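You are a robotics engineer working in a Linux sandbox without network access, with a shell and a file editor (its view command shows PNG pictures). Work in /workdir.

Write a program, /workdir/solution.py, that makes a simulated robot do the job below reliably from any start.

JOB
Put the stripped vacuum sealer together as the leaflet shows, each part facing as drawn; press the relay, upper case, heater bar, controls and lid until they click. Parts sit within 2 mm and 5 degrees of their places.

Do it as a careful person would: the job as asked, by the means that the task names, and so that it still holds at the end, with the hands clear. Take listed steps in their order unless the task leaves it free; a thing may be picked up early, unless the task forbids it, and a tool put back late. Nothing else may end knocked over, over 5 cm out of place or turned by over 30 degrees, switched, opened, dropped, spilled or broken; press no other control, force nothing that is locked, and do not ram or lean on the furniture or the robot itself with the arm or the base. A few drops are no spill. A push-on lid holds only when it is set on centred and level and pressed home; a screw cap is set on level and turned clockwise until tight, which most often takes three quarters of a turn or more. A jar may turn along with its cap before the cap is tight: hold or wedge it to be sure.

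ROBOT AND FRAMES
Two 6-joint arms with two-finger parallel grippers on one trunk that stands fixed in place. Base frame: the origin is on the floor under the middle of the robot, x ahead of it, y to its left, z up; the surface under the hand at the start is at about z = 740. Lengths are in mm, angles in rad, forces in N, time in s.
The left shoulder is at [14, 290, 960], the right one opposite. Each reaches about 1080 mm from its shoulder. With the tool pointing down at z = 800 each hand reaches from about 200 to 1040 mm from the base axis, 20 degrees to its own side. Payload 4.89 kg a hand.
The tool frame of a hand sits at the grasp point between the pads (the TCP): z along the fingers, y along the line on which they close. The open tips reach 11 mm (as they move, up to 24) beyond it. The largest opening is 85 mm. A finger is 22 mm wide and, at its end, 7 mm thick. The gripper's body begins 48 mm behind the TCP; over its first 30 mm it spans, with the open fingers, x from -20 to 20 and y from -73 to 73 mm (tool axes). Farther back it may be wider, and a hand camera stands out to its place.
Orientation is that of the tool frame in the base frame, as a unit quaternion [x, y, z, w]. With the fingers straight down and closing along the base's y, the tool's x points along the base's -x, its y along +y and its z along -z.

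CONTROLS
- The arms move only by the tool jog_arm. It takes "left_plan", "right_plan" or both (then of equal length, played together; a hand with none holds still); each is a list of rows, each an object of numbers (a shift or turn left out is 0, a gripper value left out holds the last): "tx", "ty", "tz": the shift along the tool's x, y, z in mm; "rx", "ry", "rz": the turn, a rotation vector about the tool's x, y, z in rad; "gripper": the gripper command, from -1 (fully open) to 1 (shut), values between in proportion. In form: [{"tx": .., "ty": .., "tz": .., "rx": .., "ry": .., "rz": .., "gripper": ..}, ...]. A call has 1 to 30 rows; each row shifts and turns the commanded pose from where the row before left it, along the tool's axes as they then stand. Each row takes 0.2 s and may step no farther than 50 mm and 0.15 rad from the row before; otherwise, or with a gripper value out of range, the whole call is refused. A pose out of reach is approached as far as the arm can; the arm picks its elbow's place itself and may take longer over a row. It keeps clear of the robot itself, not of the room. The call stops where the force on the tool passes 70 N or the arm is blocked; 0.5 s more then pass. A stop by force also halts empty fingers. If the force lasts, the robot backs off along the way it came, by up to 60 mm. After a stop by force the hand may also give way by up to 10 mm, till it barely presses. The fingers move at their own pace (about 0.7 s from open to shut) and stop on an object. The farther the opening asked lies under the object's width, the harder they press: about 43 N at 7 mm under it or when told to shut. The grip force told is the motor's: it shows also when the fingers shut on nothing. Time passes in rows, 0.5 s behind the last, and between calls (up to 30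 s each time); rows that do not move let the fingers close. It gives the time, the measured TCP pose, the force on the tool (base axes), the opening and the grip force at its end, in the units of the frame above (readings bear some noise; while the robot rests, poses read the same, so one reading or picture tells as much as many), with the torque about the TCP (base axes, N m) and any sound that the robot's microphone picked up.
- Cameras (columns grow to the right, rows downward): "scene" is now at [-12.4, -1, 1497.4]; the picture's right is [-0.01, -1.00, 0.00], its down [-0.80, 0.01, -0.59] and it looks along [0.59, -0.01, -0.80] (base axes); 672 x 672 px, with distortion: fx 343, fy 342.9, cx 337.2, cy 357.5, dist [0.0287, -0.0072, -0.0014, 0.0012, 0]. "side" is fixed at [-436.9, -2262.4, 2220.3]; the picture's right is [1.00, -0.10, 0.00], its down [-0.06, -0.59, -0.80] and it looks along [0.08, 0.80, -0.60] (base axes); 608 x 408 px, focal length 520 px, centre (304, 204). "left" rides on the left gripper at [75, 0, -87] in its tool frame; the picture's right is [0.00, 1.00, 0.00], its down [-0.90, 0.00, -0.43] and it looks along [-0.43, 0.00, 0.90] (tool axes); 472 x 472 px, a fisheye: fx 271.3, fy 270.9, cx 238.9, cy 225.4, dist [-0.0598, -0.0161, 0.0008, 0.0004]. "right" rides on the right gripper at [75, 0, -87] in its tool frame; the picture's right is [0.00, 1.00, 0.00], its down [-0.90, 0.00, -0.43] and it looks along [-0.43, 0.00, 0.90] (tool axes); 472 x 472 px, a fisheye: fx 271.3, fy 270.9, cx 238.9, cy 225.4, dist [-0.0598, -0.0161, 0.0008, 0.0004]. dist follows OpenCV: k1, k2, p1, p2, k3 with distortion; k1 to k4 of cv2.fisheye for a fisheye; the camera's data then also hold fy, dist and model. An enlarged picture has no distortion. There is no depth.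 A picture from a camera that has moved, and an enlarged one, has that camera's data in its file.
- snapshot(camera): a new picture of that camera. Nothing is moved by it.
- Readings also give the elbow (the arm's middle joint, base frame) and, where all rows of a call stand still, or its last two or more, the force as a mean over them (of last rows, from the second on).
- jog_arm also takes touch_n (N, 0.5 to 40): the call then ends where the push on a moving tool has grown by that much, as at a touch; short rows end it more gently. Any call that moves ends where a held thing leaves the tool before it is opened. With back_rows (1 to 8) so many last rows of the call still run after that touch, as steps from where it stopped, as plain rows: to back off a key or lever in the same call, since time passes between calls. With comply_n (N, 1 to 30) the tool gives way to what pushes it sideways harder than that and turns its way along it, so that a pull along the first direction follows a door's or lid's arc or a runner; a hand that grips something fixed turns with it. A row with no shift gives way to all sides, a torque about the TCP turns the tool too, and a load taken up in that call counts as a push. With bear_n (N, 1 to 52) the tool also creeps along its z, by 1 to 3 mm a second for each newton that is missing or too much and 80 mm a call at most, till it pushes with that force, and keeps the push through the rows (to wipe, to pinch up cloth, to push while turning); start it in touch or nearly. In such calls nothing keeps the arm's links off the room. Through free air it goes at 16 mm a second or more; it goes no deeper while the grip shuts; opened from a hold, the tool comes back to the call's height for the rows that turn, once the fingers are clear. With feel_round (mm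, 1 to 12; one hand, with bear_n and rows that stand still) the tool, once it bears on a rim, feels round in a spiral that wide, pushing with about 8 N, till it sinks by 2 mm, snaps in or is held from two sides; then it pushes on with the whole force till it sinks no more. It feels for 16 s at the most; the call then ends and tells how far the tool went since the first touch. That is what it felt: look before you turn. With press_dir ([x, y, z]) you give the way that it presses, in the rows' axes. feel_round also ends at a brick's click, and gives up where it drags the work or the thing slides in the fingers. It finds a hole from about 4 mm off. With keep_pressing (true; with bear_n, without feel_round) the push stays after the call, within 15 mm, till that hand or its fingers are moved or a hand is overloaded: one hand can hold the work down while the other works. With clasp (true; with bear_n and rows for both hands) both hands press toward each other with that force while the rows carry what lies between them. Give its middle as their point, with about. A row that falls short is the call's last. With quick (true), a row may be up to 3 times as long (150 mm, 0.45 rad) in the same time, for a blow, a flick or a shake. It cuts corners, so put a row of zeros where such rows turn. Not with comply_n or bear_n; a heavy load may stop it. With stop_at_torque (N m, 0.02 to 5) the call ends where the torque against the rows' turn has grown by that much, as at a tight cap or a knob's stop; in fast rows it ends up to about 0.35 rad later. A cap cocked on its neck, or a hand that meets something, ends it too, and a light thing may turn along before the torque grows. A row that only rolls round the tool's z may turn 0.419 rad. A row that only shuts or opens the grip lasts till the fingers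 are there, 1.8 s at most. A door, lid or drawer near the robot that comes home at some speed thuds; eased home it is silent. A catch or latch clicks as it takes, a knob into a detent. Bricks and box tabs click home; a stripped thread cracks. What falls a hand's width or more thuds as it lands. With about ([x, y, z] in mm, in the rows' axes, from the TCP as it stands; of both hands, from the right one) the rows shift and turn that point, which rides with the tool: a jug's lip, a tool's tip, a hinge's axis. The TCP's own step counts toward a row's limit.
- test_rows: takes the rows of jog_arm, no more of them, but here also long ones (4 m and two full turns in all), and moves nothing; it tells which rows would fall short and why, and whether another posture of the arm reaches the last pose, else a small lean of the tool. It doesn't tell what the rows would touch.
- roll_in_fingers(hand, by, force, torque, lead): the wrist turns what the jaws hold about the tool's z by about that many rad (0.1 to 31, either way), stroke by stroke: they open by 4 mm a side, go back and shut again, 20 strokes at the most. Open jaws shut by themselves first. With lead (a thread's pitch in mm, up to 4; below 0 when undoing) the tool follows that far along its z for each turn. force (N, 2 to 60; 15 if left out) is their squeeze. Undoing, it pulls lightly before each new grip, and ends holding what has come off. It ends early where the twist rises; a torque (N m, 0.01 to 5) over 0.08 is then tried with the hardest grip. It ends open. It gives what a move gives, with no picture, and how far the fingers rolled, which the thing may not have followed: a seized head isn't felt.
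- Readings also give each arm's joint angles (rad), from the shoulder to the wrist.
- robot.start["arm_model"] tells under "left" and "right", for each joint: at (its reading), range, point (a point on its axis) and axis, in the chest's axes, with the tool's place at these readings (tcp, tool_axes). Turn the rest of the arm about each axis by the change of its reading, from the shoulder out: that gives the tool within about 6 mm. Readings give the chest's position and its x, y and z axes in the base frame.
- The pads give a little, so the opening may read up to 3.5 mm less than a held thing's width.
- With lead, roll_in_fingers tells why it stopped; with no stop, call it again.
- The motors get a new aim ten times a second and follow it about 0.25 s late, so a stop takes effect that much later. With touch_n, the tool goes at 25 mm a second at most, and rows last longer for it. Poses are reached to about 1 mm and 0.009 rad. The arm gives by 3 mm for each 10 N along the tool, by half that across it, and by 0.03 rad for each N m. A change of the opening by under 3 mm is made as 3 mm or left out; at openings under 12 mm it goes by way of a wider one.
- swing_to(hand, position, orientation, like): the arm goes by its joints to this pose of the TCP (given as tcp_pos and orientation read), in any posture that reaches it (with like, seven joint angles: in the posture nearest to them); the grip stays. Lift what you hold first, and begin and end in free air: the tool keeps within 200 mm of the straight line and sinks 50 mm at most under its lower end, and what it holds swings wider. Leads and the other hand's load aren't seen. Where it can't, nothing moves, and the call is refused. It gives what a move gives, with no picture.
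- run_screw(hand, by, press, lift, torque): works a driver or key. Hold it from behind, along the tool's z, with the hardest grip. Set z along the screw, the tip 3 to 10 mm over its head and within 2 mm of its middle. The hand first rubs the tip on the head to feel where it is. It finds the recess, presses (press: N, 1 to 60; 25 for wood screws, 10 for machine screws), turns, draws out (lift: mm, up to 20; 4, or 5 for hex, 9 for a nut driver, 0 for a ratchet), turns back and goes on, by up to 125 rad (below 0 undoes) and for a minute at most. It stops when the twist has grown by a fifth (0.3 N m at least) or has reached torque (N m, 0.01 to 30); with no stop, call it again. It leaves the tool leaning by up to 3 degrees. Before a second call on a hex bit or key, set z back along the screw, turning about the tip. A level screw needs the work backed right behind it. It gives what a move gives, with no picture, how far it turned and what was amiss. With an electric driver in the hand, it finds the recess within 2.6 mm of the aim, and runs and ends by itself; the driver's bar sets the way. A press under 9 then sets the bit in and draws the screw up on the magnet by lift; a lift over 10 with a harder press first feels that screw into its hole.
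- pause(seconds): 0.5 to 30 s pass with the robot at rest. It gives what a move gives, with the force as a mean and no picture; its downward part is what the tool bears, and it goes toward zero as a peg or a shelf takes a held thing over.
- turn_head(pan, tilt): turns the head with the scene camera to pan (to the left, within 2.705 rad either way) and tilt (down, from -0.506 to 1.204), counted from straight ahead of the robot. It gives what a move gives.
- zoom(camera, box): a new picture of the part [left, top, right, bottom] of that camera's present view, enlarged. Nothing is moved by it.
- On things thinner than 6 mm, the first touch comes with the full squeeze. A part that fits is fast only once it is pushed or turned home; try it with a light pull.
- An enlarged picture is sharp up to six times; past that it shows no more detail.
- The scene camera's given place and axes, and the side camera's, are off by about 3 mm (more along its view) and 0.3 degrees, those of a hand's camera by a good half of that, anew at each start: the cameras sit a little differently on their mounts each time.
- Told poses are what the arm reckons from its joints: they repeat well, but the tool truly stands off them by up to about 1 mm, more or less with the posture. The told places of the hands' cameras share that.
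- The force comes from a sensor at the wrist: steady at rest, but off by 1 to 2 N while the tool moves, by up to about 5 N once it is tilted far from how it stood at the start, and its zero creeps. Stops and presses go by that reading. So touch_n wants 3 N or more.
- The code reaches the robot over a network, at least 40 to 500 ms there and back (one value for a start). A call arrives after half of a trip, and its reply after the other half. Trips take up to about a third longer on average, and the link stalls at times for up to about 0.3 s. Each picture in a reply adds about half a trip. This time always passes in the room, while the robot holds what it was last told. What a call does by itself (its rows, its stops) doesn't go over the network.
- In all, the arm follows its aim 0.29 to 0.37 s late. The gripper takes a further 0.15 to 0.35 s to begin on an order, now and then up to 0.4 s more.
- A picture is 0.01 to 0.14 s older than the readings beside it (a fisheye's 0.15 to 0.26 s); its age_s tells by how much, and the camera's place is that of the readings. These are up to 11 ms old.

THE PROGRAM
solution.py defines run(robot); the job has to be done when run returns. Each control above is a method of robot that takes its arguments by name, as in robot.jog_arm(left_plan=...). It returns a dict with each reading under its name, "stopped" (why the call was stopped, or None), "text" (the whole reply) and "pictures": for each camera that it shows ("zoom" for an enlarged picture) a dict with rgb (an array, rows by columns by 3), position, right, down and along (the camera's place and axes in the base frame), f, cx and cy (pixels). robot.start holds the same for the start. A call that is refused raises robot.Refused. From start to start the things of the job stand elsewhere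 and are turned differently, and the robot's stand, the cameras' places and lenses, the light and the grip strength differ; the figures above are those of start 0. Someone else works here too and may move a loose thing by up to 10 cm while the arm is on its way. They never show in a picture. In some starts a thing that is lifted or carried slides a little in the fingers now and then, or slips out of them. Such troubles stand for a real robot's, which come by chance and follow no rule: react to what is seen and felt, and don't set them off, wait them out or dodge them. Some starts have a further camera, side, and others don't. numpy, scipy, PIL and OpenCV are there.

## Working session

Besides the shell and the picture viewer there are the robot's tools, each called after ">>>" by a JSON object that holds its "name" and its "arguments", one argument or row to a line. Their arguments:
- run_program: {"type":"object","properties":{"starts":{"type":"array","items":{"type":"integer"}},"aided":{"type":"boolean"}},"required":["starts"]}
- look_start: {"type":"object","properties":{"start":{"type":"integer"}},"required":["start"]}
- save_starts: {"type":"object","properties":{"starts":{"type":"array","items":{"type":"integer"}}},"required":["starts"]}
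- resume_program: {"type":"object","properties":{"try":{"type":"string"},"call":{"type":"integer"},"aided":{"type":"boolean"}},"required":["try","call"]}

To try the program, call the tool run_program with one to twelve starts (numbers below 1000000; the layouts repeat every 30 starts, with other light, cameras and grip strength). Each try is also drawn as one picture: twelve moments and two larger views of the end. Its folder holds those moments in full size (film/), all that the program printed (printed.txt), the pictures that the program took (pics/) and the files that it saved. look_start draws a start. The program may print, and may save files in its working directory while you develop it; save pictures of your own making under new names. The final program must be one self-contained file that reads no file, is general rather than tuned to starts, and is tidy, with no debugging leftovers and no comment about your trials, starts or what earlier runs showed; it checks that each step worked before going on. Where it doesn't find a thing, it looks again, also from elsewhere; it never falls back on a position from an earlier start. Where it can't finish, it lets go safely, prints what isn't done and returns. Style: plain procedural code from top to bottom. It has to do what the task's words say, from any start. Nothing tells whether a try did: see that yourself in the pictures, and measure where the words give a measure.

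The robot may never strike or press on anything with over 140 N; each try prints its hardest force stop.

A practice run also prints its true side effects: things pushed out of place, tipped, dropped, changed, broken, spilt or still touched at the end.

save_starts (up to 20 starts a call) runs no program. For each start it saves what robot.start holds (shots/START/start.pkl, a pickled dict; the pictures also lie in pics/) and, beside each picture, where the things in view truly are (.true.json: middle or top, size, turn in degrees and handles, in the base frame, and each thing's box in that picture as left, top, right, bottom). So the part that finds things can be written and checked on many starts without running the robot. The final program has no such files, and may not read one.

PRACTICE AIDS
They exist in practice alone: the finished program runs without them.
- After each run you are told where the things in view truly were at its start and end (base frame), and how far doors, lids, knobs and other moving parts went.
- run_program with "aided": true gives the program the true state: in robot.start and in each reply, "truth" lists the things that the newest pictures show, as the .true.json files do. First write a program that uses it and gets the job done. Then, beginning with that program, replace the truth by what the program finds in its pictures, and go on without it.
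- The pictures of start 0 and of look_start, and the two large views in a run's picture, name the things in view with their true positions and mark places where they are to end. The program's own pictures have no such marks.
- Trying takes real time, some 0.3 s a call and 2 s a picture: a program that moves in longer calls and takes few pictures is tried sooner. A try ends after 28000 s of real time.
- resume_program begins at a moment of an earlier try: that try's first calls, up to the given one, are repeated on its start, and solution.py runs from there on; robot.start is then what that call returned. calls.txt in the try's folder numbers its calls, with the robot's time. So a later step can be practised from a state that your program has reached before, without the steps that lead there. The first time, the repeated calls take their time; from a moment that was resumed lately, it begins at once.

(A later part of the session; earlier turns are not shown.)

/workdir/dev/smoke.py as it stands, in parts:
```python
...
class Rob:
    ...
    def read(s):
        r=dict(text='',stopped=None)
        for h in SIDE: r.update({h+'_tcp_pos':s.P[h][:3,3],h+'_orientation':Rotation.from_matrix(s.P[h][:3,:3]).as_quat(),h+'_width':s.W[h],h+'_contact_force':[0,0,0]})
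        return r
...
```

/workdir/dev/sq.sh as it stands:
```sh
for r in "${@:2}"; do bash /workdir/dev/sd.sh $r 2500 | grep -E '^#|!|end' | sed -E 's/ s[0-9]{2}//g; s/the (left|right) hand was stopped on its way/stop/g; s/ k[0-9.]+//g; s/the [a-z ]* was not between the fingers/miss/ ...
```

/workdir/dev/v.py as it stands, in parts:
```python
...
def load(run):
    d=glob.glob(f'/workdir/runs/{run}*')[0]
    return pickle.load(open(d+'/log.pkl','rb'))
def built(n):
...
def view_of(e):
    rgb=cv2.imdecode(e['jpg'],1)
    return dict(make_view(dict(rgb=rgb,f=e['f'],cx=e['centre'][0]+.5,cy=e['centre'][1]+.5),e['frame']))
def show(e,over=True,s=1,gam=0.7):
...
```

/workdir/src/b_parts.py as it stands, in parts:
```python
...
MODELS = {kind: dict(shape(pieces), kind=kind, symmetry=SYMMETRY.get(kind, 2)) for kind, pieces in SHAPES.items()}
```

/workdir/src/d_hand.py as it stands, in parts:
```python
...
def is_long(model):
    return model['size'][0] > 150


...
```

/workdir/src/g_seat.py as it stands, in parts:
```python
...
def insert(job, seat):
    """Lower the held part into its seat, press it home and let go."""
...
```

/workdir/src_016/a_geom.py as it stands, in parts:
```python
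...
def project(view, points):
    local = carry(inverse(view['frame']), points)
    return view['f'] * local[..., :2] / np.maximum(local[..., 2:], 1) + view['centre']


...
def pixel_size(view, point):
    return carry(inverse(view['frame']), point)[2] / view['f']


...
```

>>> {"name": "run_program", "arguments": {
  "starts": [30,31,32,33,34,35,36,37]
}}

```text
start 30: the program ran to its end; ended at 1016 s after 559 calls; force stops 0; side effects: none; picture: runs/044_start30/film.png
truly, at the start (base frame, mm): lower case middle [542.0, -50.0, 754.0], turned -173.0 degrees; transformer middle [464.0, -365.0, 759.0], turned -179.0 degrees; small pump middle [618.0, -453.0, 757.0], turned -41.0 degrees; air valve middle [508.0, -288.0, 757.0], turned -26.0 degrees; air filter middle [579.0, -276.0, 750.0], turned 5.0 degrees; air pipe middle [823.0, -459.0, 748.0], turned 33.0 degrees; control board middle [760.0, -323.0, 748.0], turned -89.0 degrees; drip tray middle [643.0, 440.0, 747.0], turned 27.0 degrees; oblong gasket middle [779.0, 248.0, 746.0], turned 173.0 degrees; relay middle [700.0, -324.0, 747.0], turned 82.0 degrees; upper case middle [796.0, -44.0, 766.0], turned -89.0 degrees; heater bar middle [632.0, 316.0, 746.0], turned -6.0 degrees; lid catch middle [665.0, -285.0, 746.0], turned 93.0 degrees; lid catch middle [746.0, -414.0, 746.0], turned 51.0 degrees; green key top middle [894.0, -340.0, 747.0], turned 78.0 degrees; orange key top middle [886.0, -403.0, 747.0], turned 154.0 degrees
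truly, at the end (base frame, mm): lower case middle [542.0, -50.0, 754.0], turned -173.0 degrees; transformer middle [639.0, -78.0, 765.0], turned -173.0 degrees; small pump middle [547.0, -90.0, 763.0], turned -172.0 degrees; air valve middle [457.0, -101.0, 763.0], turned 7.0 degrees; air filter middle [439.0, -38.0, 756.0], turned 6.0 degrees; air pipe middle [487.0, -97.0, 781.0], turned -174.0 degrees; control board middle [590.0, -18.0, 759.0], turned 7.0 degrees; drip tray middle [539.0, -29.0, 781.0], turned 8.0 degrees; oblong gasket middle [538.0, -29.0, 784.0], turned -173.0 degrees; relay middle [491.0, -31.0, 756.0], turned -173.0 degrees; upper case middle [542.0, -50.0, 786.0], turned -173.0 degrees; heater bar middle [535.0, 4.0, 780.0], turned 7.0 degrees; lid catch middle [666.0, -4.0, 783.0], turned 8.0 degrees; lid catch middle [410.0, -37.0, 783.0], turned -172.0 degrees; green key top middle [515.0, -96.0, 804.0], turned 7.0 degrees; orange key top middle [481.0, -100.0, 804.0], turned -173.0 degrees
The sealer is put together.

start 31: the program ran to its end; ended at 1134 s after 594 calls; force stops 0; side effects: none; picture: runs/044_start31/film.png
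truly, at the start (base frame, mm): lower case middle [504.0, -18.0, 754.0], turned -92.0 degrees; transformer middle [432.0, -207.0, 759.0], turned -115.0 degrees; small pump middle [426.0, -388.0, 757.0], turned 178.0 degrees; air valve middle [372.0, -332.0, 757.0], turned -40.0 degrees; air filter middle [723.0, -206.0, 750.0], turned -150.0 degrees; air pipe middle [747.0, -418.0, 748.0], turned 94.0 degrees; control board middle [796.0, -282.0, 748.0], turned -2.0 degrees; drip tray middle [617.0, 370.0, 747.0], turned -21.0 degrees; oblong gasket middle [625.0, 282.0, 746.0], turned -1.0 degrees; relay middle [671.0, -326.0, 747.0], turned 110.0 degrees; upper case middle [693.0, -15.0, 766.0], turned -90.0 degrees; heater bar middle [526.0, 462.0, 746.0], turned 171.0 degrees; lid catch middle [592.0, -292.0, 746.0], turned 82.0 degrees; lid catch middle [357.0, -152.0, 746.0], turned 173.0 degrees; green key top middle [599.0, -165.0, 747.0], turned 79.0 degrees; orange key top middle [524.0, -331.0, 747.0], turned 157.0 degrees
truly, at the end (base frame, mm): lower case middle [505.0, -17.0, 754.0], turned -92.0 degrees; transformer middle [548.0, 75.0, 765.0], turned -92.0 degrees; small pump middle [545.0, -18.0, 763.0], turned -92.0 degrees; air valve middle [542.0, -108.0, 763.0], turned -92.0 degrees; air filter middle [477.0, -117.0, 756.0], turned -146.0 degrees; air pipe middle [543.0, -78.0, 781.0], turned 88.0 degrees; control board middle [482.0, 35.0, 759.0], turned -92.0 degrees; drip tray middle [484.0, -16.0, 781.0], turned -92.0 degrees; oblong gasket middle [484.0, -16.0, 784.0], turned -92.0 degrees; relay middle [478.0, -64.0, 756.0], turned 88.0 degrees; upper case middle [505.0, -17.0, 786.0], turned -92.0 degrees; heater bar middle [450.0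, -15.0, 780.0], turned 88.0 degrees; lid catch middle [471.0, -145.0, 783.0], turned -91.0 degrees; lid catch middle [479.0, 113.0, 783.0], turned -92.0 degrees; green key top middle [546.0, -50.0, 804.0], turned 88.0 degrees; orange key top middle [545.0, -85.0, 804.0], turned 87.0 degrees
The sealer is put together.

start 32: the program ran to its end; ended at 1024 s after 560 calls; force stops 0; side effects: none; picture: runs/044_start32/film.png
truly, at the start (base frame, mm): lower case middle [578.0, 135.0, 754.0], turned -90.0 degrees; transformer middle [505.0, -67.0, 759.0], turned -108.0 degrees; small pump middle [806.0, -247.0, 757.0], turned 164.0 degrees; air valve middle [591.0, -266.0, 757.0], turned -100.0 degrees; air filter middle [816.0, -172.0, 750.0], turned 21.0 degrees; air pipe middle [754.0, -65.0, 748.0], turned -67.0 degrees; control board middle [466.0, -135.0, 748.0], turned 4.0 degrees; drip tray middle [510.0, 572.0, 747.0], turned 46.0 degrees; oblong gasket middle [466.0, 448.0, 746.0], turned 169.0 degrees; relay middle [653.0, -221.0, 747.0], turned -178.0 degrees; upper case middle [739.0, 151.0, 766.0], turned -89.0 degrees; heater bar middle [751.0, 517.0, 746.0], turned -13.0 degrees; lid catch middle [693.0, -184.0, 746.0], turned -144.0 degrees; lid catch middle [457.0, -359.0, 746.0], turned -166.0 degrees; green key top middle [604.0, -166.0, 747.0], turned 109.0 degrees; orange key top middle [446.0, -235.0, 747.0], turned 41.0 degrees
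truly, at the end (base frame, mm): lower case middle [579.0, 134.0, 754.0], turned -90.0 degrees; transformer middle [619.0, 227.0, 765.0], turned -90.0 degrees; small pump middle [619.0, 134.0, 763.0], turned -90.0 degrees; air valve middle [620.0, 44.0, 763.0], turned -90.0 degrees; air filter middle [555.0, 34.0, 756.0], turned 25.0 degrees; air pipe middle [620.0, 74.0, 781.0], turned -90.0 degrees; control board middle [554.0, 185.0, 759.0], turned -90.0 degrees; drip tray middle [558.0, 133.0, 781.0], turned 90.0 degrees; oblong gasket middle [557.0, 134.0, 784.0], turned 90.0 degrees; relay middle [554.0, 86.0, 756.0], turned 90.0 degrees; upper case middle [579.0, 134.0, 786.0], turned -90.0 degrees; heater bar middle [524.0, 134.0, 780.0], turned -90.0 degrees; lid catch middle [549.0, 263.0, 783.0], turned -89.0 degrees; lid catch middle [549.0, 5.0, 783.0], turned -89.0 degrees; green key top middle [621.0, 102.0, 804.0], turned 91.0 degrees; orange key top middle [621.0, 67.0, 804.0], turned 90.0 degrees
The sealer is put together.

start 33: the program ran to its end; ended at 1058 s after 560 calls; force stops 0; side effects: none; picture: runs/044_start33/film.png
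truly, at the start (base frame, mm): lower case middle [493.0, -84.0, 754.0], turned -88.0 degrees; transformer middle [480.0, -414.0, 759.0], turned 71.0 degrees; small pump middle [580.0, -454.0, 757.0], turned -30.0 degrees; air valve middle [317.0, -287.0, 757.0], turned -55.0 degrees; air filter middle [675.0, -258.0, 750.0], turned 172.0 degrees; air pipe middle [727.0, -456.0, 748.0], turned -44.0 degrees; control board middle [736.0, -290.0, 748.0], turned -90.0 degrees; drip tray middle [545.0, 303.0, 747.0], turned -176.0 degrees; oblong gasket middle [557.0, 243.0, 746.0], turned -3.0 degrees; relay middle [528.0, -304.0, 747.0], turned -68.0 degrees; upper case middle [688.0, -72.0, 766.0], turned -92.0 degrees; heater bar middle [545.0, 368.0, 746.0], turned 1.0 degrees; lid catch middle [649.0, -311.0, 746.0], turned 14.0 degrees; lid catch middle [478.0, -310.0, 746.0], turned 148.0 degrees; green key top middle [572.0, -390.0, 747.0], turned -149.0 degrees; orange key top middle [299.0, -390.0, 747.0], turned 4.0 degrees
truly, at the end (base frame, mm): lower case middle [494.0, -84.0, 754.0], turned -88.0 degrees; transformer middle [531.0, 11.0, 765.0], turned 92.0 degrees; small pump middle [534.0, -82.0, 763.0], turned -88.0 degrees; air valve middle [536.0, -172.0, 763.0], turned -88.0 degrees; air filter middle [472.0, -185.0, 756.0], turned 167.0 degrees; air pipe middle [535.0, -142.0, 781.0], turned -88.0 degrees; control board middle [467.0, -32.0, 759.0], turned -88.0 degrees; drip tray middle [473.0, -84.0, 781.0], turned 92.0 degrees; oblong gasket middle [473.0, -84.0, 784.0], turned -88.0 degrees; relay middle [470.0, -133.0, 756.0], turned -88.0 degrees; upper case middle [494.0, -84.0, 786.0], turned -88.0 degrees; heater bar middle [439.0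, -86.0, 780.0], turned -88.0 degrees; lid catch middle [460.0, 44.0, 783.0], turned -88.0 degrees; lid catch middle [468.0, -214.0, 783.0], turned 92.0 degrees; green key top middle [536.0, -115.0, 804.0], turned -89.0 degrees; orange key top middle [538.0, -150.0, 804.0], turned 93.0 degrees
The sealer is put together.

start 34: the program ran to its end; ended at 1114 s after 570 calls; force stops 0; side effects: none; picture: runs/044_start34/film.png
truly, at the start (base frame, mm): lower case middle [519.0, -16.0, 754.0], turned -91.0 degrees; transformer middle [399.0, -158.0, 759.0], turned 114.0 degrees; small pump middle [620.0, -322.0, 757.0], turned -23.0 degrees; air valve middle [338.0, -229.0, 757.0], turned -135.0 degrees; air filter middle [751.0, -340.0, 750.0], turned -89.0 degrees; air pipe middle [625.0, -235.0, 748.0], turned -66.0 degrees; control board middle [859.0, -340.0, 748.0], turned -18.0 degrees; drip tray middle [612.0, 338.0, 747.0], turned 0.0 degrees; oblong gasket middle [596.0, 291.0, 746.0], turned 3.0 degrees; relay middle [511.0, -256.0, 747.0], turned -151.0 degrees; upper case middle [692.0, 2.0, 766.0], turned -91.0 degrees; heater bar middle [506.0, 435.0, 746.0], turned -18.0 degrees; lid catch middle [433.0, -287.0, 746.0], turned 64.0 degrees; lid catch middle [520.0, -199.0, 746.0], turned -24.0 degrees; green key top middle [558.0, -434.0, 747.0], turned -14.0 degrees; orange key top middle [606.0, -384.0, 747.0], turned -177.0 degrees
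truly, at the end (base frame, mm): lower case middle [519.0, -13.0, 754.0], turned -91.0 degrees; transformer middle [560.0, 80.0, 765.0], turned 89.0 degrees; small pump middle [559.0, -14.0, 763.0], turned -91.0 degrees; air valve middle [557.0, -103.0, 763.0], turned -91.0 degrees; air filter middle [492.0, -113.0, 756.0], turned -85.0 degrees; air pipe middle [558.0, -74.0, 781.0], turned -91.0 degrees; control board middle [495.0, 40.0, 759.0], turned 89.0 degrees; drip tray middle [498.0, -12.0, 781.0], turned -91.0 degrees; oblong gasket middle [498.0, -12.0, 784.0], turned -91.0 degrees; relay middle [493.0, -60.0, 756.0], turned -91.0 degrees; upper case middle [519.0, -13.0, 786.0], turned -91.0 degrees; heater bar middle [464.0, -12.0, 780.0], turned -91.0 degrees; lid catch middle [486.0, -141.0, 783.0], turned -91.0 degrees; lid catch middle [491.0, 117.0, 783.0], turned -90.0 degrees; green key top middle [560.0, -45.0, 804.0], turned 89.0 degrees; orange key top middle [559.0, -80.0, 804.0], turned -90.0 degrees
The sealer is put together.

start 35: the program ran to its end; ended at 1119 s after 553 calls; force stops 0; side effects: none; picture: runs/044_start35/film.png
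truly, at the start (base frame, mm): lower case middle [502.0, 39.0, 754.0], turned -100.0 degrees; transformer middle [671.0, -146.0, 759.0], turned -3.0 degrees; small pump middle [407.0, -345.0, 757.0], turned -132.0 degrees; air valve middle [591.0, -276.0, 757.0], turned 153.0 degrees; air filter middle [381.0, -160.0, 750.0], turned 53.0 degrees; air pipe middle [614.0, -352.0, 748.0], turned 166.0 degrees; control board middle [749.0, -168.0, 748.0], turned -101.0 degrees; drip tray middle [481.0, 401.0, 747.0], turned 166.0 degrees; oblong gasket middle [586.0, 324.0, 746.0], turned 2.0 degrees; relay middle [377.0, -116.0, 747.0], turned 157.0 degrees; upper case middle [687.0, 48.0, 766.0], turned -86.0 degrees; heater bar middle [563.0, 482.0, 746.0], turned -4.0 degrees; lid catch middle [392.0, -424.0, 746.0], turned -30.0 degrees; lid catch middle [489.0, -199.0, 746.0], turned -133.0 degrees; green key top middle [737.0, -300.0, 747.0], turned -170.0 degrees; orange key top middle [648.0, -275.0, 747.0], turned 141.0 degrees
truly, at the end (base frame, mm): lower case middle [503.0, 41.0, 754.0], turned -100.0 degrees; transformer middle [559.0, 126.0, 765.0], turned 80.0 degrees; small pump middle [543.0, 34.0, 763.0], turned -100.0 degrees; air valve middle [527.0, -55.0, 763.0], turned -100.0 degrees; air filter middle [461.0, -54.0, 756.0], turned 53.0 degrees; air pipe middle [532.0, -25.0, 781.0], turned -101.0 degrees; control board middle [488.0, 97.0, 759.0], turned -100.0 degrees; drip tray middle [483.0, 45.0, 781.0], turned 80.0 degrees; oblong gasket middle [482.0, 44.0, 784.0], turned 80.0 degrees; relay middle [470.0, -2.0, 756.0], turned -100.0 degrees; upper case middle [503.0, 41.0, 786.0], turned -100.0 degrees; heater bar middle [449.0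, 51.0, 780.0], turned -100.0 degrees; lid catch middle [496.0, 173.0, 783.0], turned 79.0 degrees; lid catch middle [451.0, -81.0, 783.0], turned 80.0 degrees; green key top middle [539.0, 2.0, 804.0], turned -100.0 degrees; orange key top middle [532.0, -32.0, 804.0], turned 80.0 degrees
The sealer is put together.

start 36: the program ran to its end; ended at 1141 s after 580 calls; force stops 0; side effects: none; picture: runs/044_start36/film.png
truly, at the start (base frame, mm): lower case middle [453.0, -26.0, 754.0], turned 171.0 degrees; transformer middle [541.0, -253.0, 759.0], turned 55.0 degrees; small pump middle [551.0, -361.0, 757.0], turned -31.0 degrees; air valve middle [415.0, -464.0, 757.0], turned 134.0 degrees; air filter middle [274.0, -210.0, 750.0], turned 45.0 degrees; air pipe middle [848.0, -328.0, 748.0], turned 23.0 degrees; control board middle [670.0, -443.0, 748.0], turned 172.0 degrees; drip tray middle [501.0, 338.0, 747.0], turned -8.0 degrees; oblong gasket middle [542.0, 256.0, 746.0], turned 2.0 degrees; relay middle [658.0, -364.0, 747.0], turned 169.0 degrees; upper case middle [690.0, -60.0, 766.0], turned -91.0 degrees; heater bar middle [609.0, 405.0, 746.0], turned -172.0 degrees; lid catch middle [710.0, -283.0, 746.0], turned 178.0 degrees; lid catch middle [763.0, -407.0, 746.0], turned 0.0 degrees; green key top middle [720.0, -224.0, 747.0], turned -170.0 degrees; orange key top middle [644.0, -498.0, 747.0], turned 54.0 degrees
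truly, at the end (base frame, mm): lower case middle [455.0, -27.0, 754.0], turned 171.0 degrees; transformer middle [540.0, -81.0, 765.0], turned -9.0 degrees; small pump middle [448.0, -66.0, 763.0], turned 171.0 degrees; air valve middle [360.0, -51.0, 763.0], turned 170.0 degrees; air filter middle [361.0, 14.0, 756.0], turned 48.0 degrees; air pipe middle [390.0, -56.0, 781.0], turned -10.0 degrees; control board middle [510.0, -11.0, 759.0], turned 171.0 degrees; drip tray middle [458.0, -6.0, 781.0], turned -9.0 degrees; oblong gasket middle [458.0, -6.0, 784.0], turned -9.0 degrees; relay middle [412.0, 6.0, 756.0], turned 170.0 degrees; upper case middle [455.0, -27.0, 786.0], turned 171.0 degrees; heater bar middle [464.0, 27.0, 780.0], turned 171.0 degrees; lid catch middle [332.0, 24.0, 783.0], turned 171.0 degrees; lid catch middle [587.0, -18.0, 783.0], turned -9.0 degrees; green key top middle [416.0, -63.0, 804.0], turned 170.0 degrees; orange key top middle [382.0, -57.0, 804.0], turned -10.0 degrees
The sealer is put together.

start 37: the program ran to its end; ended at 1262 s after 555 calls; force stops 0; side effects: none; picture: runs/044_start37/film.png
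truly, at the start (base frame, mm): lower case middle [500.0, 171.0, 754.0], turned -7.0 degrees; transformer middle [799.0, -54.0, 759.0], turned -160.0 degrees; small pump middle [532.0, -163.0, 757.0], turned 178.0 degrees; air valve middle [524.0, -303.0, 757.0], turned 99.0 degrees; air filter middle [560.0, -249.0, 750.0], turned -95.0 degrees; air pipe middle [648.0, -223.0, 748.0], turned 142.0 degrees; control board middle [881.0, -181.0, 748.0], turned 58.0 degrees; drip tray middle [715.0, 506.0, 747.0], turned -1.0 degrees; oblong gasket middle [569.0, 440.0, 746.0], turned -6.0 degrees; relay middle [571.0, -58.0, 747.0], turned -125.0 degrees; upper case middle [771.0, 139.0, 766.0], turned -91.0 degrees; heater bar middle [691.0, 618.0, 746.0], turned -56.0 degrees; lid catch middle [417.0, -66.0, 746.0], turned 156.0 degrees; lid catch middle [697.0, -47.0, 746.0], turned 160.0 degrees; green key top middle [469.0, -250.0, 747.0], turned 144.0 degrees; orange key top middle [754.0, -174.0, 747.0], turned -121.0 degrees
truly, at the end (base frame, mm): lower case middle [500.0, 171.0, 754.0], turned -7.0 degrees; transformer middle [412.0, 222.0, 765.0], turned 173.0 degrees; small pump middle [505.0, 211.0, 763.0], turned -7.0 degrees; air valve middle [595.0, 201.0, 763.0], turned 173.0 degrees; air filter middle [597.0, 135.0, 756.0], turned -92.0 degrees; air pipe middle [565.0, 204.0, 781.0], turned 173.0 degrees; control board middle [446.0, 153.0, 759.0], turned -7.0 degrees; drip tray middle [497.0, 151.0, 781.0], turned -7.0 degrees; oblong gasket middle [497.0, 150.0, 784.0], turned -7.0 degrees; relay middle [545.0, 141.0, 756.0], turned -6.0 degrees; upper case middle [500.0, 171.0, 786.0], turned -7.0 degrees; heater bar middle [493.0, 117.0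, 780.0], turned -7.0 degrees; lid catch middle [368.0, 157.0, 783.0], turned -7.0 degrees; lid catch middle [625.0, 126.0, 783.0], turned -6.0 degrees; green key top middle [537.0, 209.0, 804.0], turned 173.0 degrees; orange key top middle [572.0, 205.0, 804.0], turned -7.0 degrees
The sealer is put together.
```

```bash
cd /workdir; ls runs/044_start30 runs/044_start30/film | head -40; ls runs/044_start30/pics | tail -3; ls pics | head -60; grep -c "heard" runs/044_*/log.txt
```

```text
runs/044_start30:
calls.txt
film
film.png
log.pkl
log.txt
pics
printed.txt
solution.py

runs/044_start30/film:
00_0s.png
01_62s.png
02_88s.png
03_131s.png
04_185s.png
05_234s.png
06_335s.png
07_418s.png
08_577s.png
09_793s.png
10_882s.png
11_1016s.png
598_zoom.png
599_zoom.json
599_zoom.png
all_scene.png
m.png
m1.png
m2.png
m3.png
n.png
s0.png
s1.png
s2.png
s3.png
s4.png
s5.png
s6.png
s7.png
s8.png
s9.png
runs/044_start30/log.txt:11
runs/044_start31/log.txt:11
runs/044_start32/log.txt:11
runs/044_start33/log.txt:11
runs/044_start34/log.txt:11
runs/044_start35/log.txt:11
runs/044_start36/log.txt:11
runs/044_start37/log.txt:11
```

View /workdir/runs/044_start37/film.png

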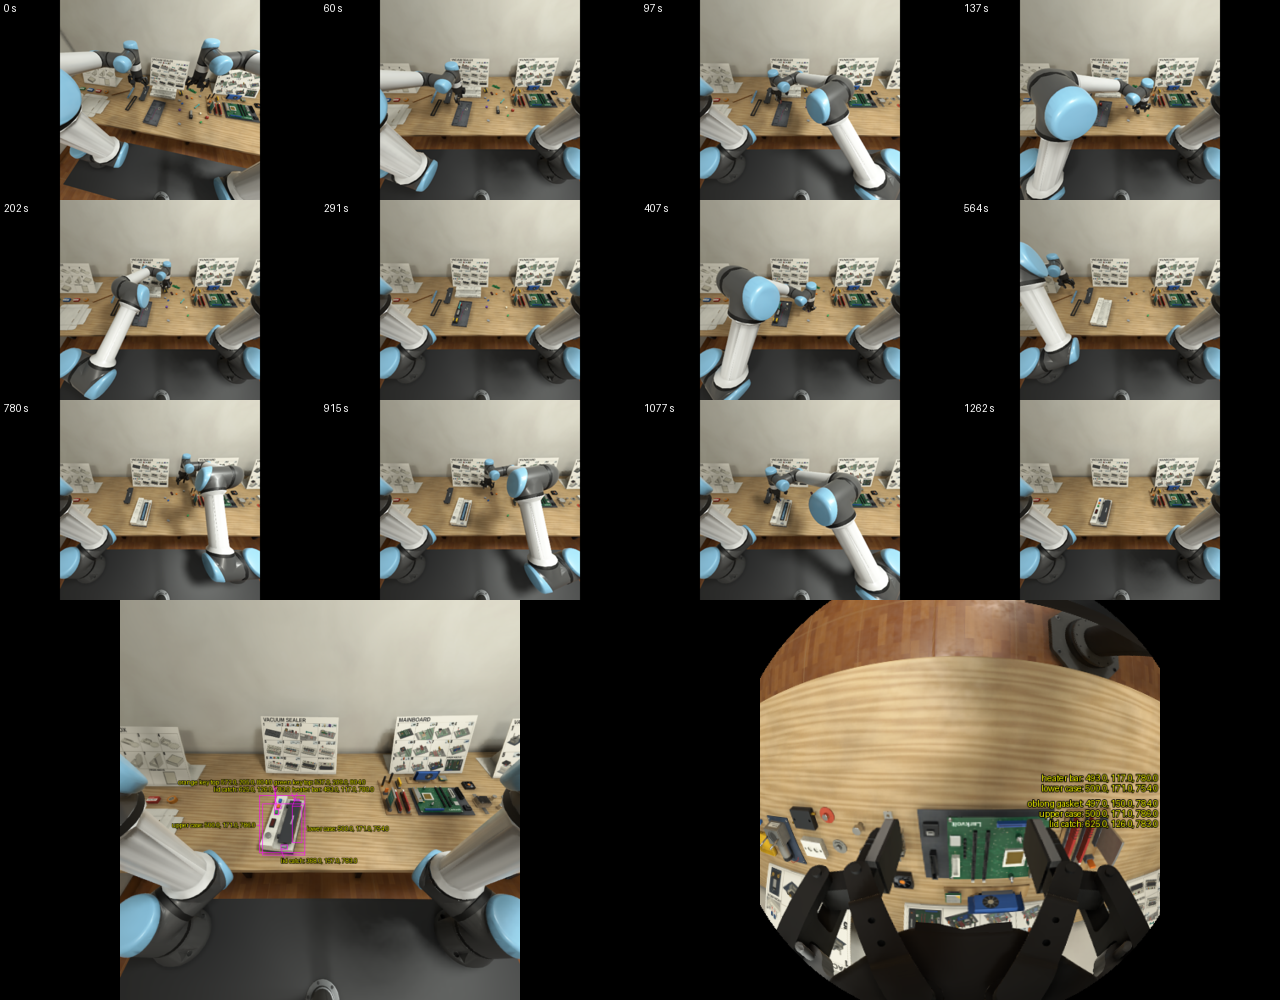

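```bash
cd /workdir; ls runs | head -8; for d in runs/001* runs/002*; do echo $d; ls $d | head; ls $d/pics | grep png | wc -l; done; head -30 runs/001*/calls.txt | cut -c1-160
```

```text
002_start0
003_start0
004_start0
005_start0
006_start0
007_start0
007_start1
007_start2
runs/001*
0
runs/002_start0
calls.txt
film
film.png
pics
printed.txt
solution.py
13ls: cannot access 'runs/001*': No such file or directory
ls: cannot access 'runs/001*/pics': No such file or directory
head: cannot open 'runs/001*/calls.txt' for reading: No such file or directory
```

```bash
cd /workdir; ls runs/002_start0/pics runs/003_start0/pics | grep png | tr '\n' ' '; python3 - <<'EOF'
import cv2,glob,numpy as np
fs=sorted(glob.glob('runs/002_start0/pics/*.png'))[:14]+sorted(glob.glob('runs/003_start0/pics/*.png'))[:10]
ims=[cv2.putText(cv2.resize(cv2.imread(f),(200,200),interpolation=cv2.INTER_AREA),f[5:8]+' '+f[-13:-4],(2,12),0,0.4,(0,0,255)) for f in fs]
ims+=[ims[0]*0]*(-len(ims)%6)
cv2.imwrite('pics/m.png',np.vstack([np.hstack(ims[i:i+6]) for i in range(0,len(ims),6)]))
EOF
```

```text
000_left.png 000_right.png 000_scene.png 000_side.png 001_zoom.png 003_zoom.png 004_zoom.png 005_zoom.png 006_zoom.png 007_zoom.png 008_zoom.png 009_zoom.png 011_zoom.png 000_left.png 000_right.png 000_scene.png 000_side.png 013_right.png 020_zoom.png 028_zoom.png 035_zoom.png 043_zoom.png 044_zoom.png 051_zoom.png 052_zoom.png 060_zoom.png 061_zoom.png 
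```

View /workdir/pics/m.png

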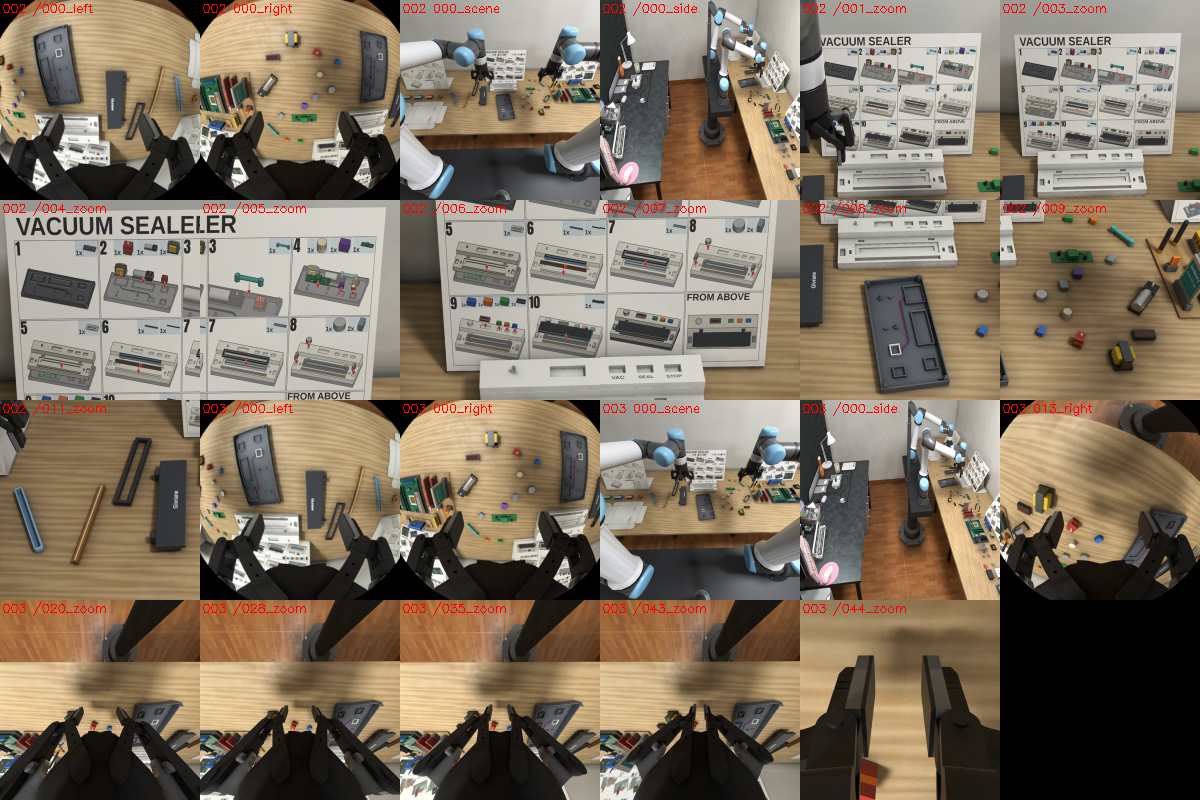

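```bash
cd /workdir/dev; cat > /tmp/l1.py <<'EOF'
import sys; sys.path.insert(0,'/workdir/dev')
from v import *
ims=[]
for d in sorted(glob.glob('/workdir/runs/04[034]_*')):
    V=pickle.load(open(d+'/log.pkl','rb'))['views']
    e=[e for e in V if 'things' in e][0]; v=view_of(e)
    uc=dict(e['things'])['upper case']
    p=project(v,uc[:3,3]+np.array([200,0,75.]))
    s=int(210/pixel_size(v,uc[:3,3]+np.array([200,0,75.])))
    im=cv2.getRectSubPix(v['rgb'],(2*s,int(1.3*s)),tuple(map(float,p)))
    ims.append(cv2.putText(cv2.resize(im[...,::-1].copy(),(400,260),interpolation=cv2.INTER_CUBIC),d[-2:],(2,14),0,0.5,(0,0,255)))
ims+=[ims[0]*0]*(-len(ims)%4)
cv2.imwrite('/workdir/pics/m.png',np.vstack([np.hstack(ims[i:i+4]) for i in range(0,len(ims),4)]))
EOF
python3 /tmp/l1.py
```

```text
(no output)
```

View /workdir/pics/m.png

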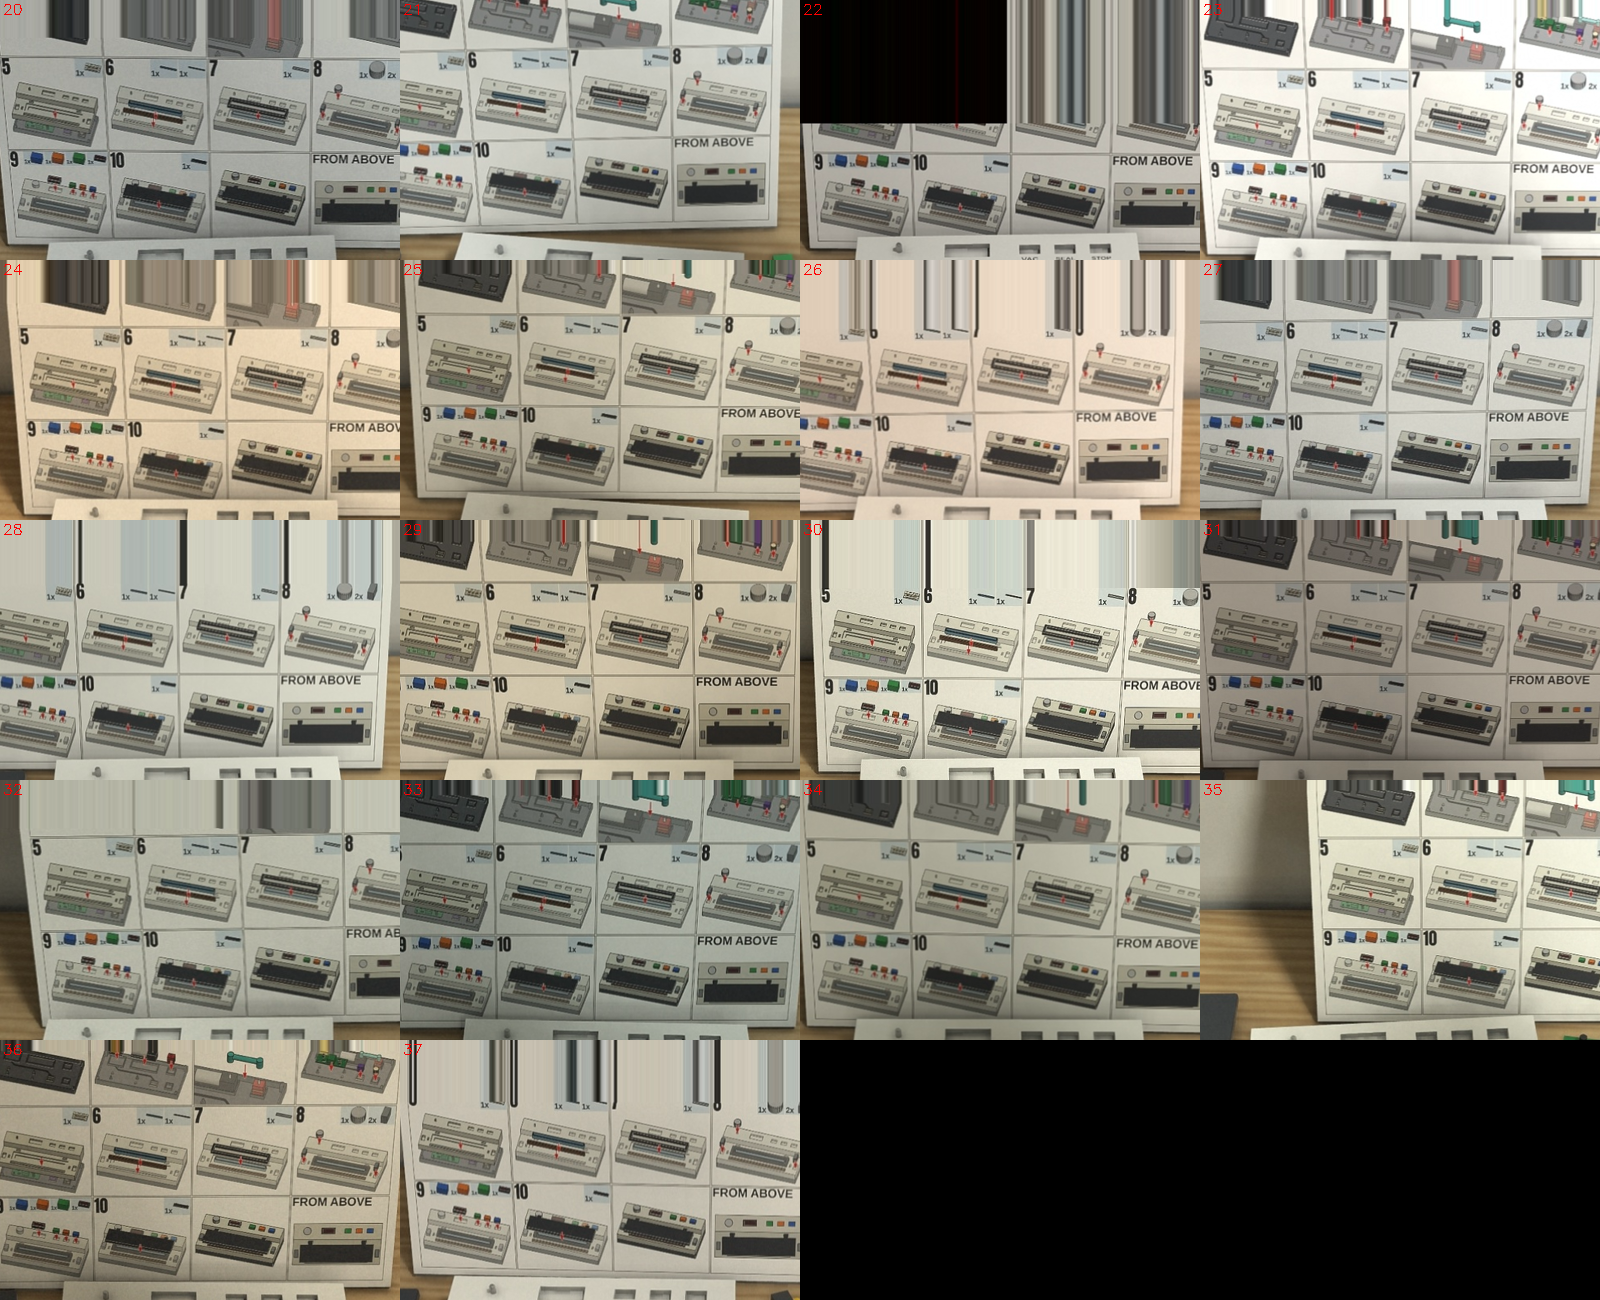

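```bash
cd /workdir/dev; cat > /tmp/l2.py <<'EOF'
import sys; sys.path.insert(0,'/workdir/dev')
from v import *
V=load('044_start30')['views']; ims=[];seen={}
for e in V:
    if e['tag'].startswith('locate') and any(f[4]=='locate' for f in e['fits']): seen.setdefault(e['tag'],[]).append(e)
for k,es in seen.items():
    e=es[-1] if not is_long(MODELS[k[7:]]) else es[-2] if len(es)>1 else es[-1]
    ims.append(cv2.putText(cv2.resize(show(e,False,1),(260,260),interpolation=cv2.INTER_AREA),k[7:],(2,14),0,0.5,(0,255,255)))
ims+=[ims[0]*0]*(-len(ims)%6)
cv2.imwrite('/workdir/pics/m.png',np.vstack([np.hstack(ims[i:i+6]) for i in range(0,len(ims),6)]))
EOF
python3 /tmp/l2.py
```

```text
(no output)
```

View /workdir/pics/m.png

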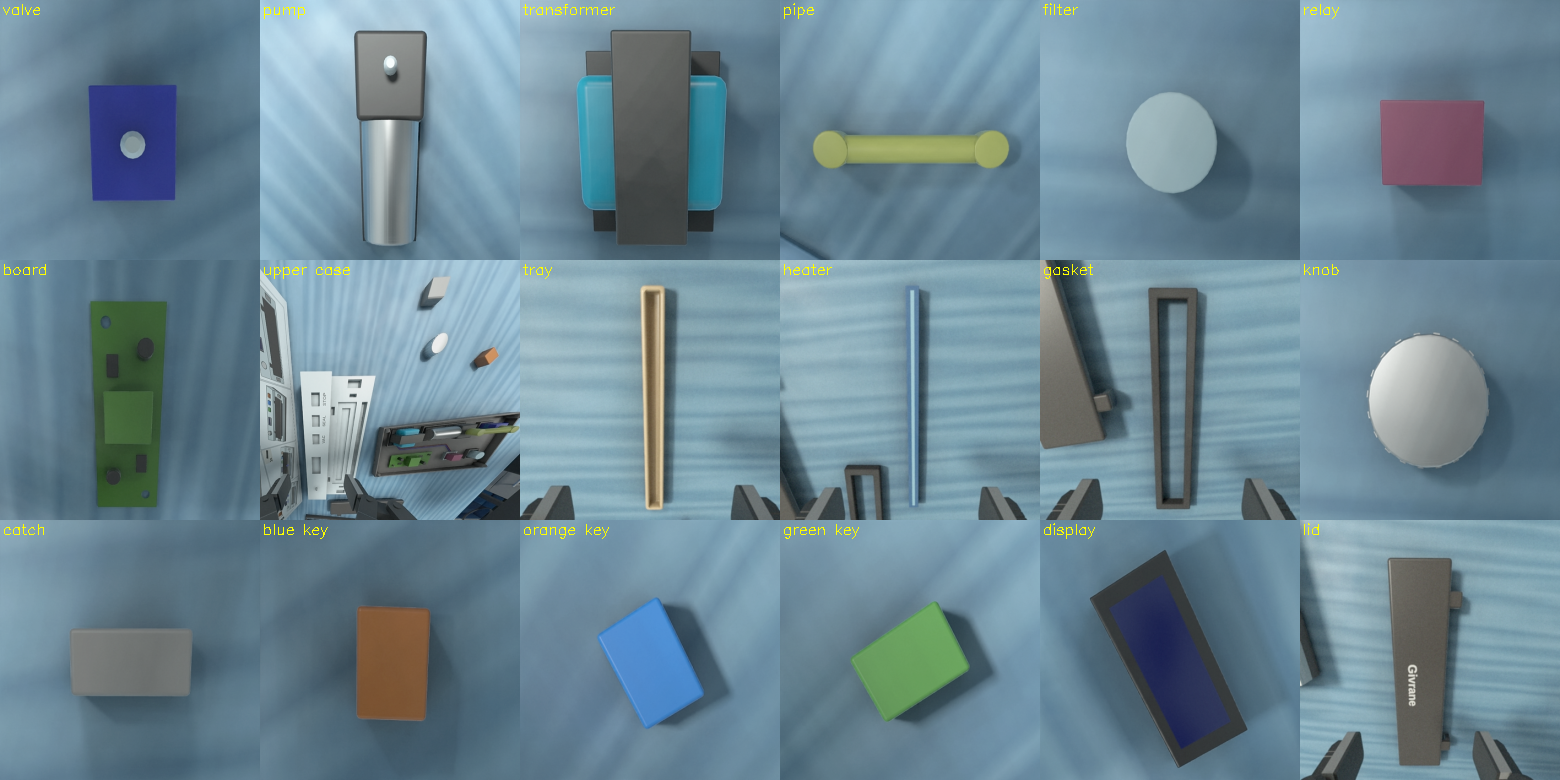

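```bash
cd /workdir; python3 - <<'EOF'
import re,ast,glob
s=''.join(open(f).read() for f in sorted(glob.glob('src/*.py')))
t=ast.parse(s)
names=[n.name for n in t.body if isinstance(n,(ast.FunctionDef,ast.ClassDef))]
for n in t.body:
    if isinstance(n,ast.Assign):
        names+=[x.id for tg in n.targets for x in ast.walk(tg) if isinstance(x,ast.Name)]
used={}
for x in ast.walk(t):
    if isinstance(x,ast.Name) and isinstance(x.ctx,ast.Load): used[x.id]=used.get(x.id,0)+1
print('unused',[n for n in names if n not in used], 'dups',[n for n in set(names) if names.count(n)>1])
for f in t.body:
    if isinstance(f,ast.FunctionDef):
        st={x.id for x in ast.walk(f) if isinstance(x,ast.Name) and isinstance(x.ctx,ast.Store)}|{a.arg for a in f.args.args}
        ld={x.id for x in ast.walk(f) if isinstance(x,ast.Name) and isinstance(x.ctx,ast.Load)}
        u=st-ld-{'_'}
        sh=st&set(names)
        import builtins
        und=ld-st-set(names)-set(dir(builtins))-{'np','cv2','Rotation','lru_cache'}-{a.arg for x in ast.walk(f) if isinstance(x,ast.Lambda) for a in x.args.args}-{x.name for x in ast.walk(f) if isinstance(x,ast.ExceptHandler)}-({f.args.kwarg.arg} if f.args.kwarg else set())
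        if u or sh or und: print(f.name,'unused',u or '','shadows',sh or '','undef',und or '')
L=s.split('\n');print(len(L),'lines; >120:',sum(len(l)>120 for l in L),'max',max(map(len,L)))
EOF
```

```text
unused ['wrap', 'run'] dups []
prism unused  shadows {'sides'} undef 
oblong unused  shadows {'width'} undef 
block unused  shadows {'width'} undef 
slab unused  shadows {'width'} undef 
recess unused  shadows {'width'} undef 
hollow unused  shadows {'width'} undef 
sample unused  shadows {'grid'} undef 
contrast unused  shadows {'here'} undef 
fit unused  shadows {'trust'} undef 
lower_case unused  shadows {'width'} undef 
likely_places unused  shadows {'width'} undef 
hand_points unused  shadows {'width'} undef 
wrist unused  shadows {'heading'} undef 
survey unused  shadows {'key'} undef 
1979 lines; >120: 18 max 128
```

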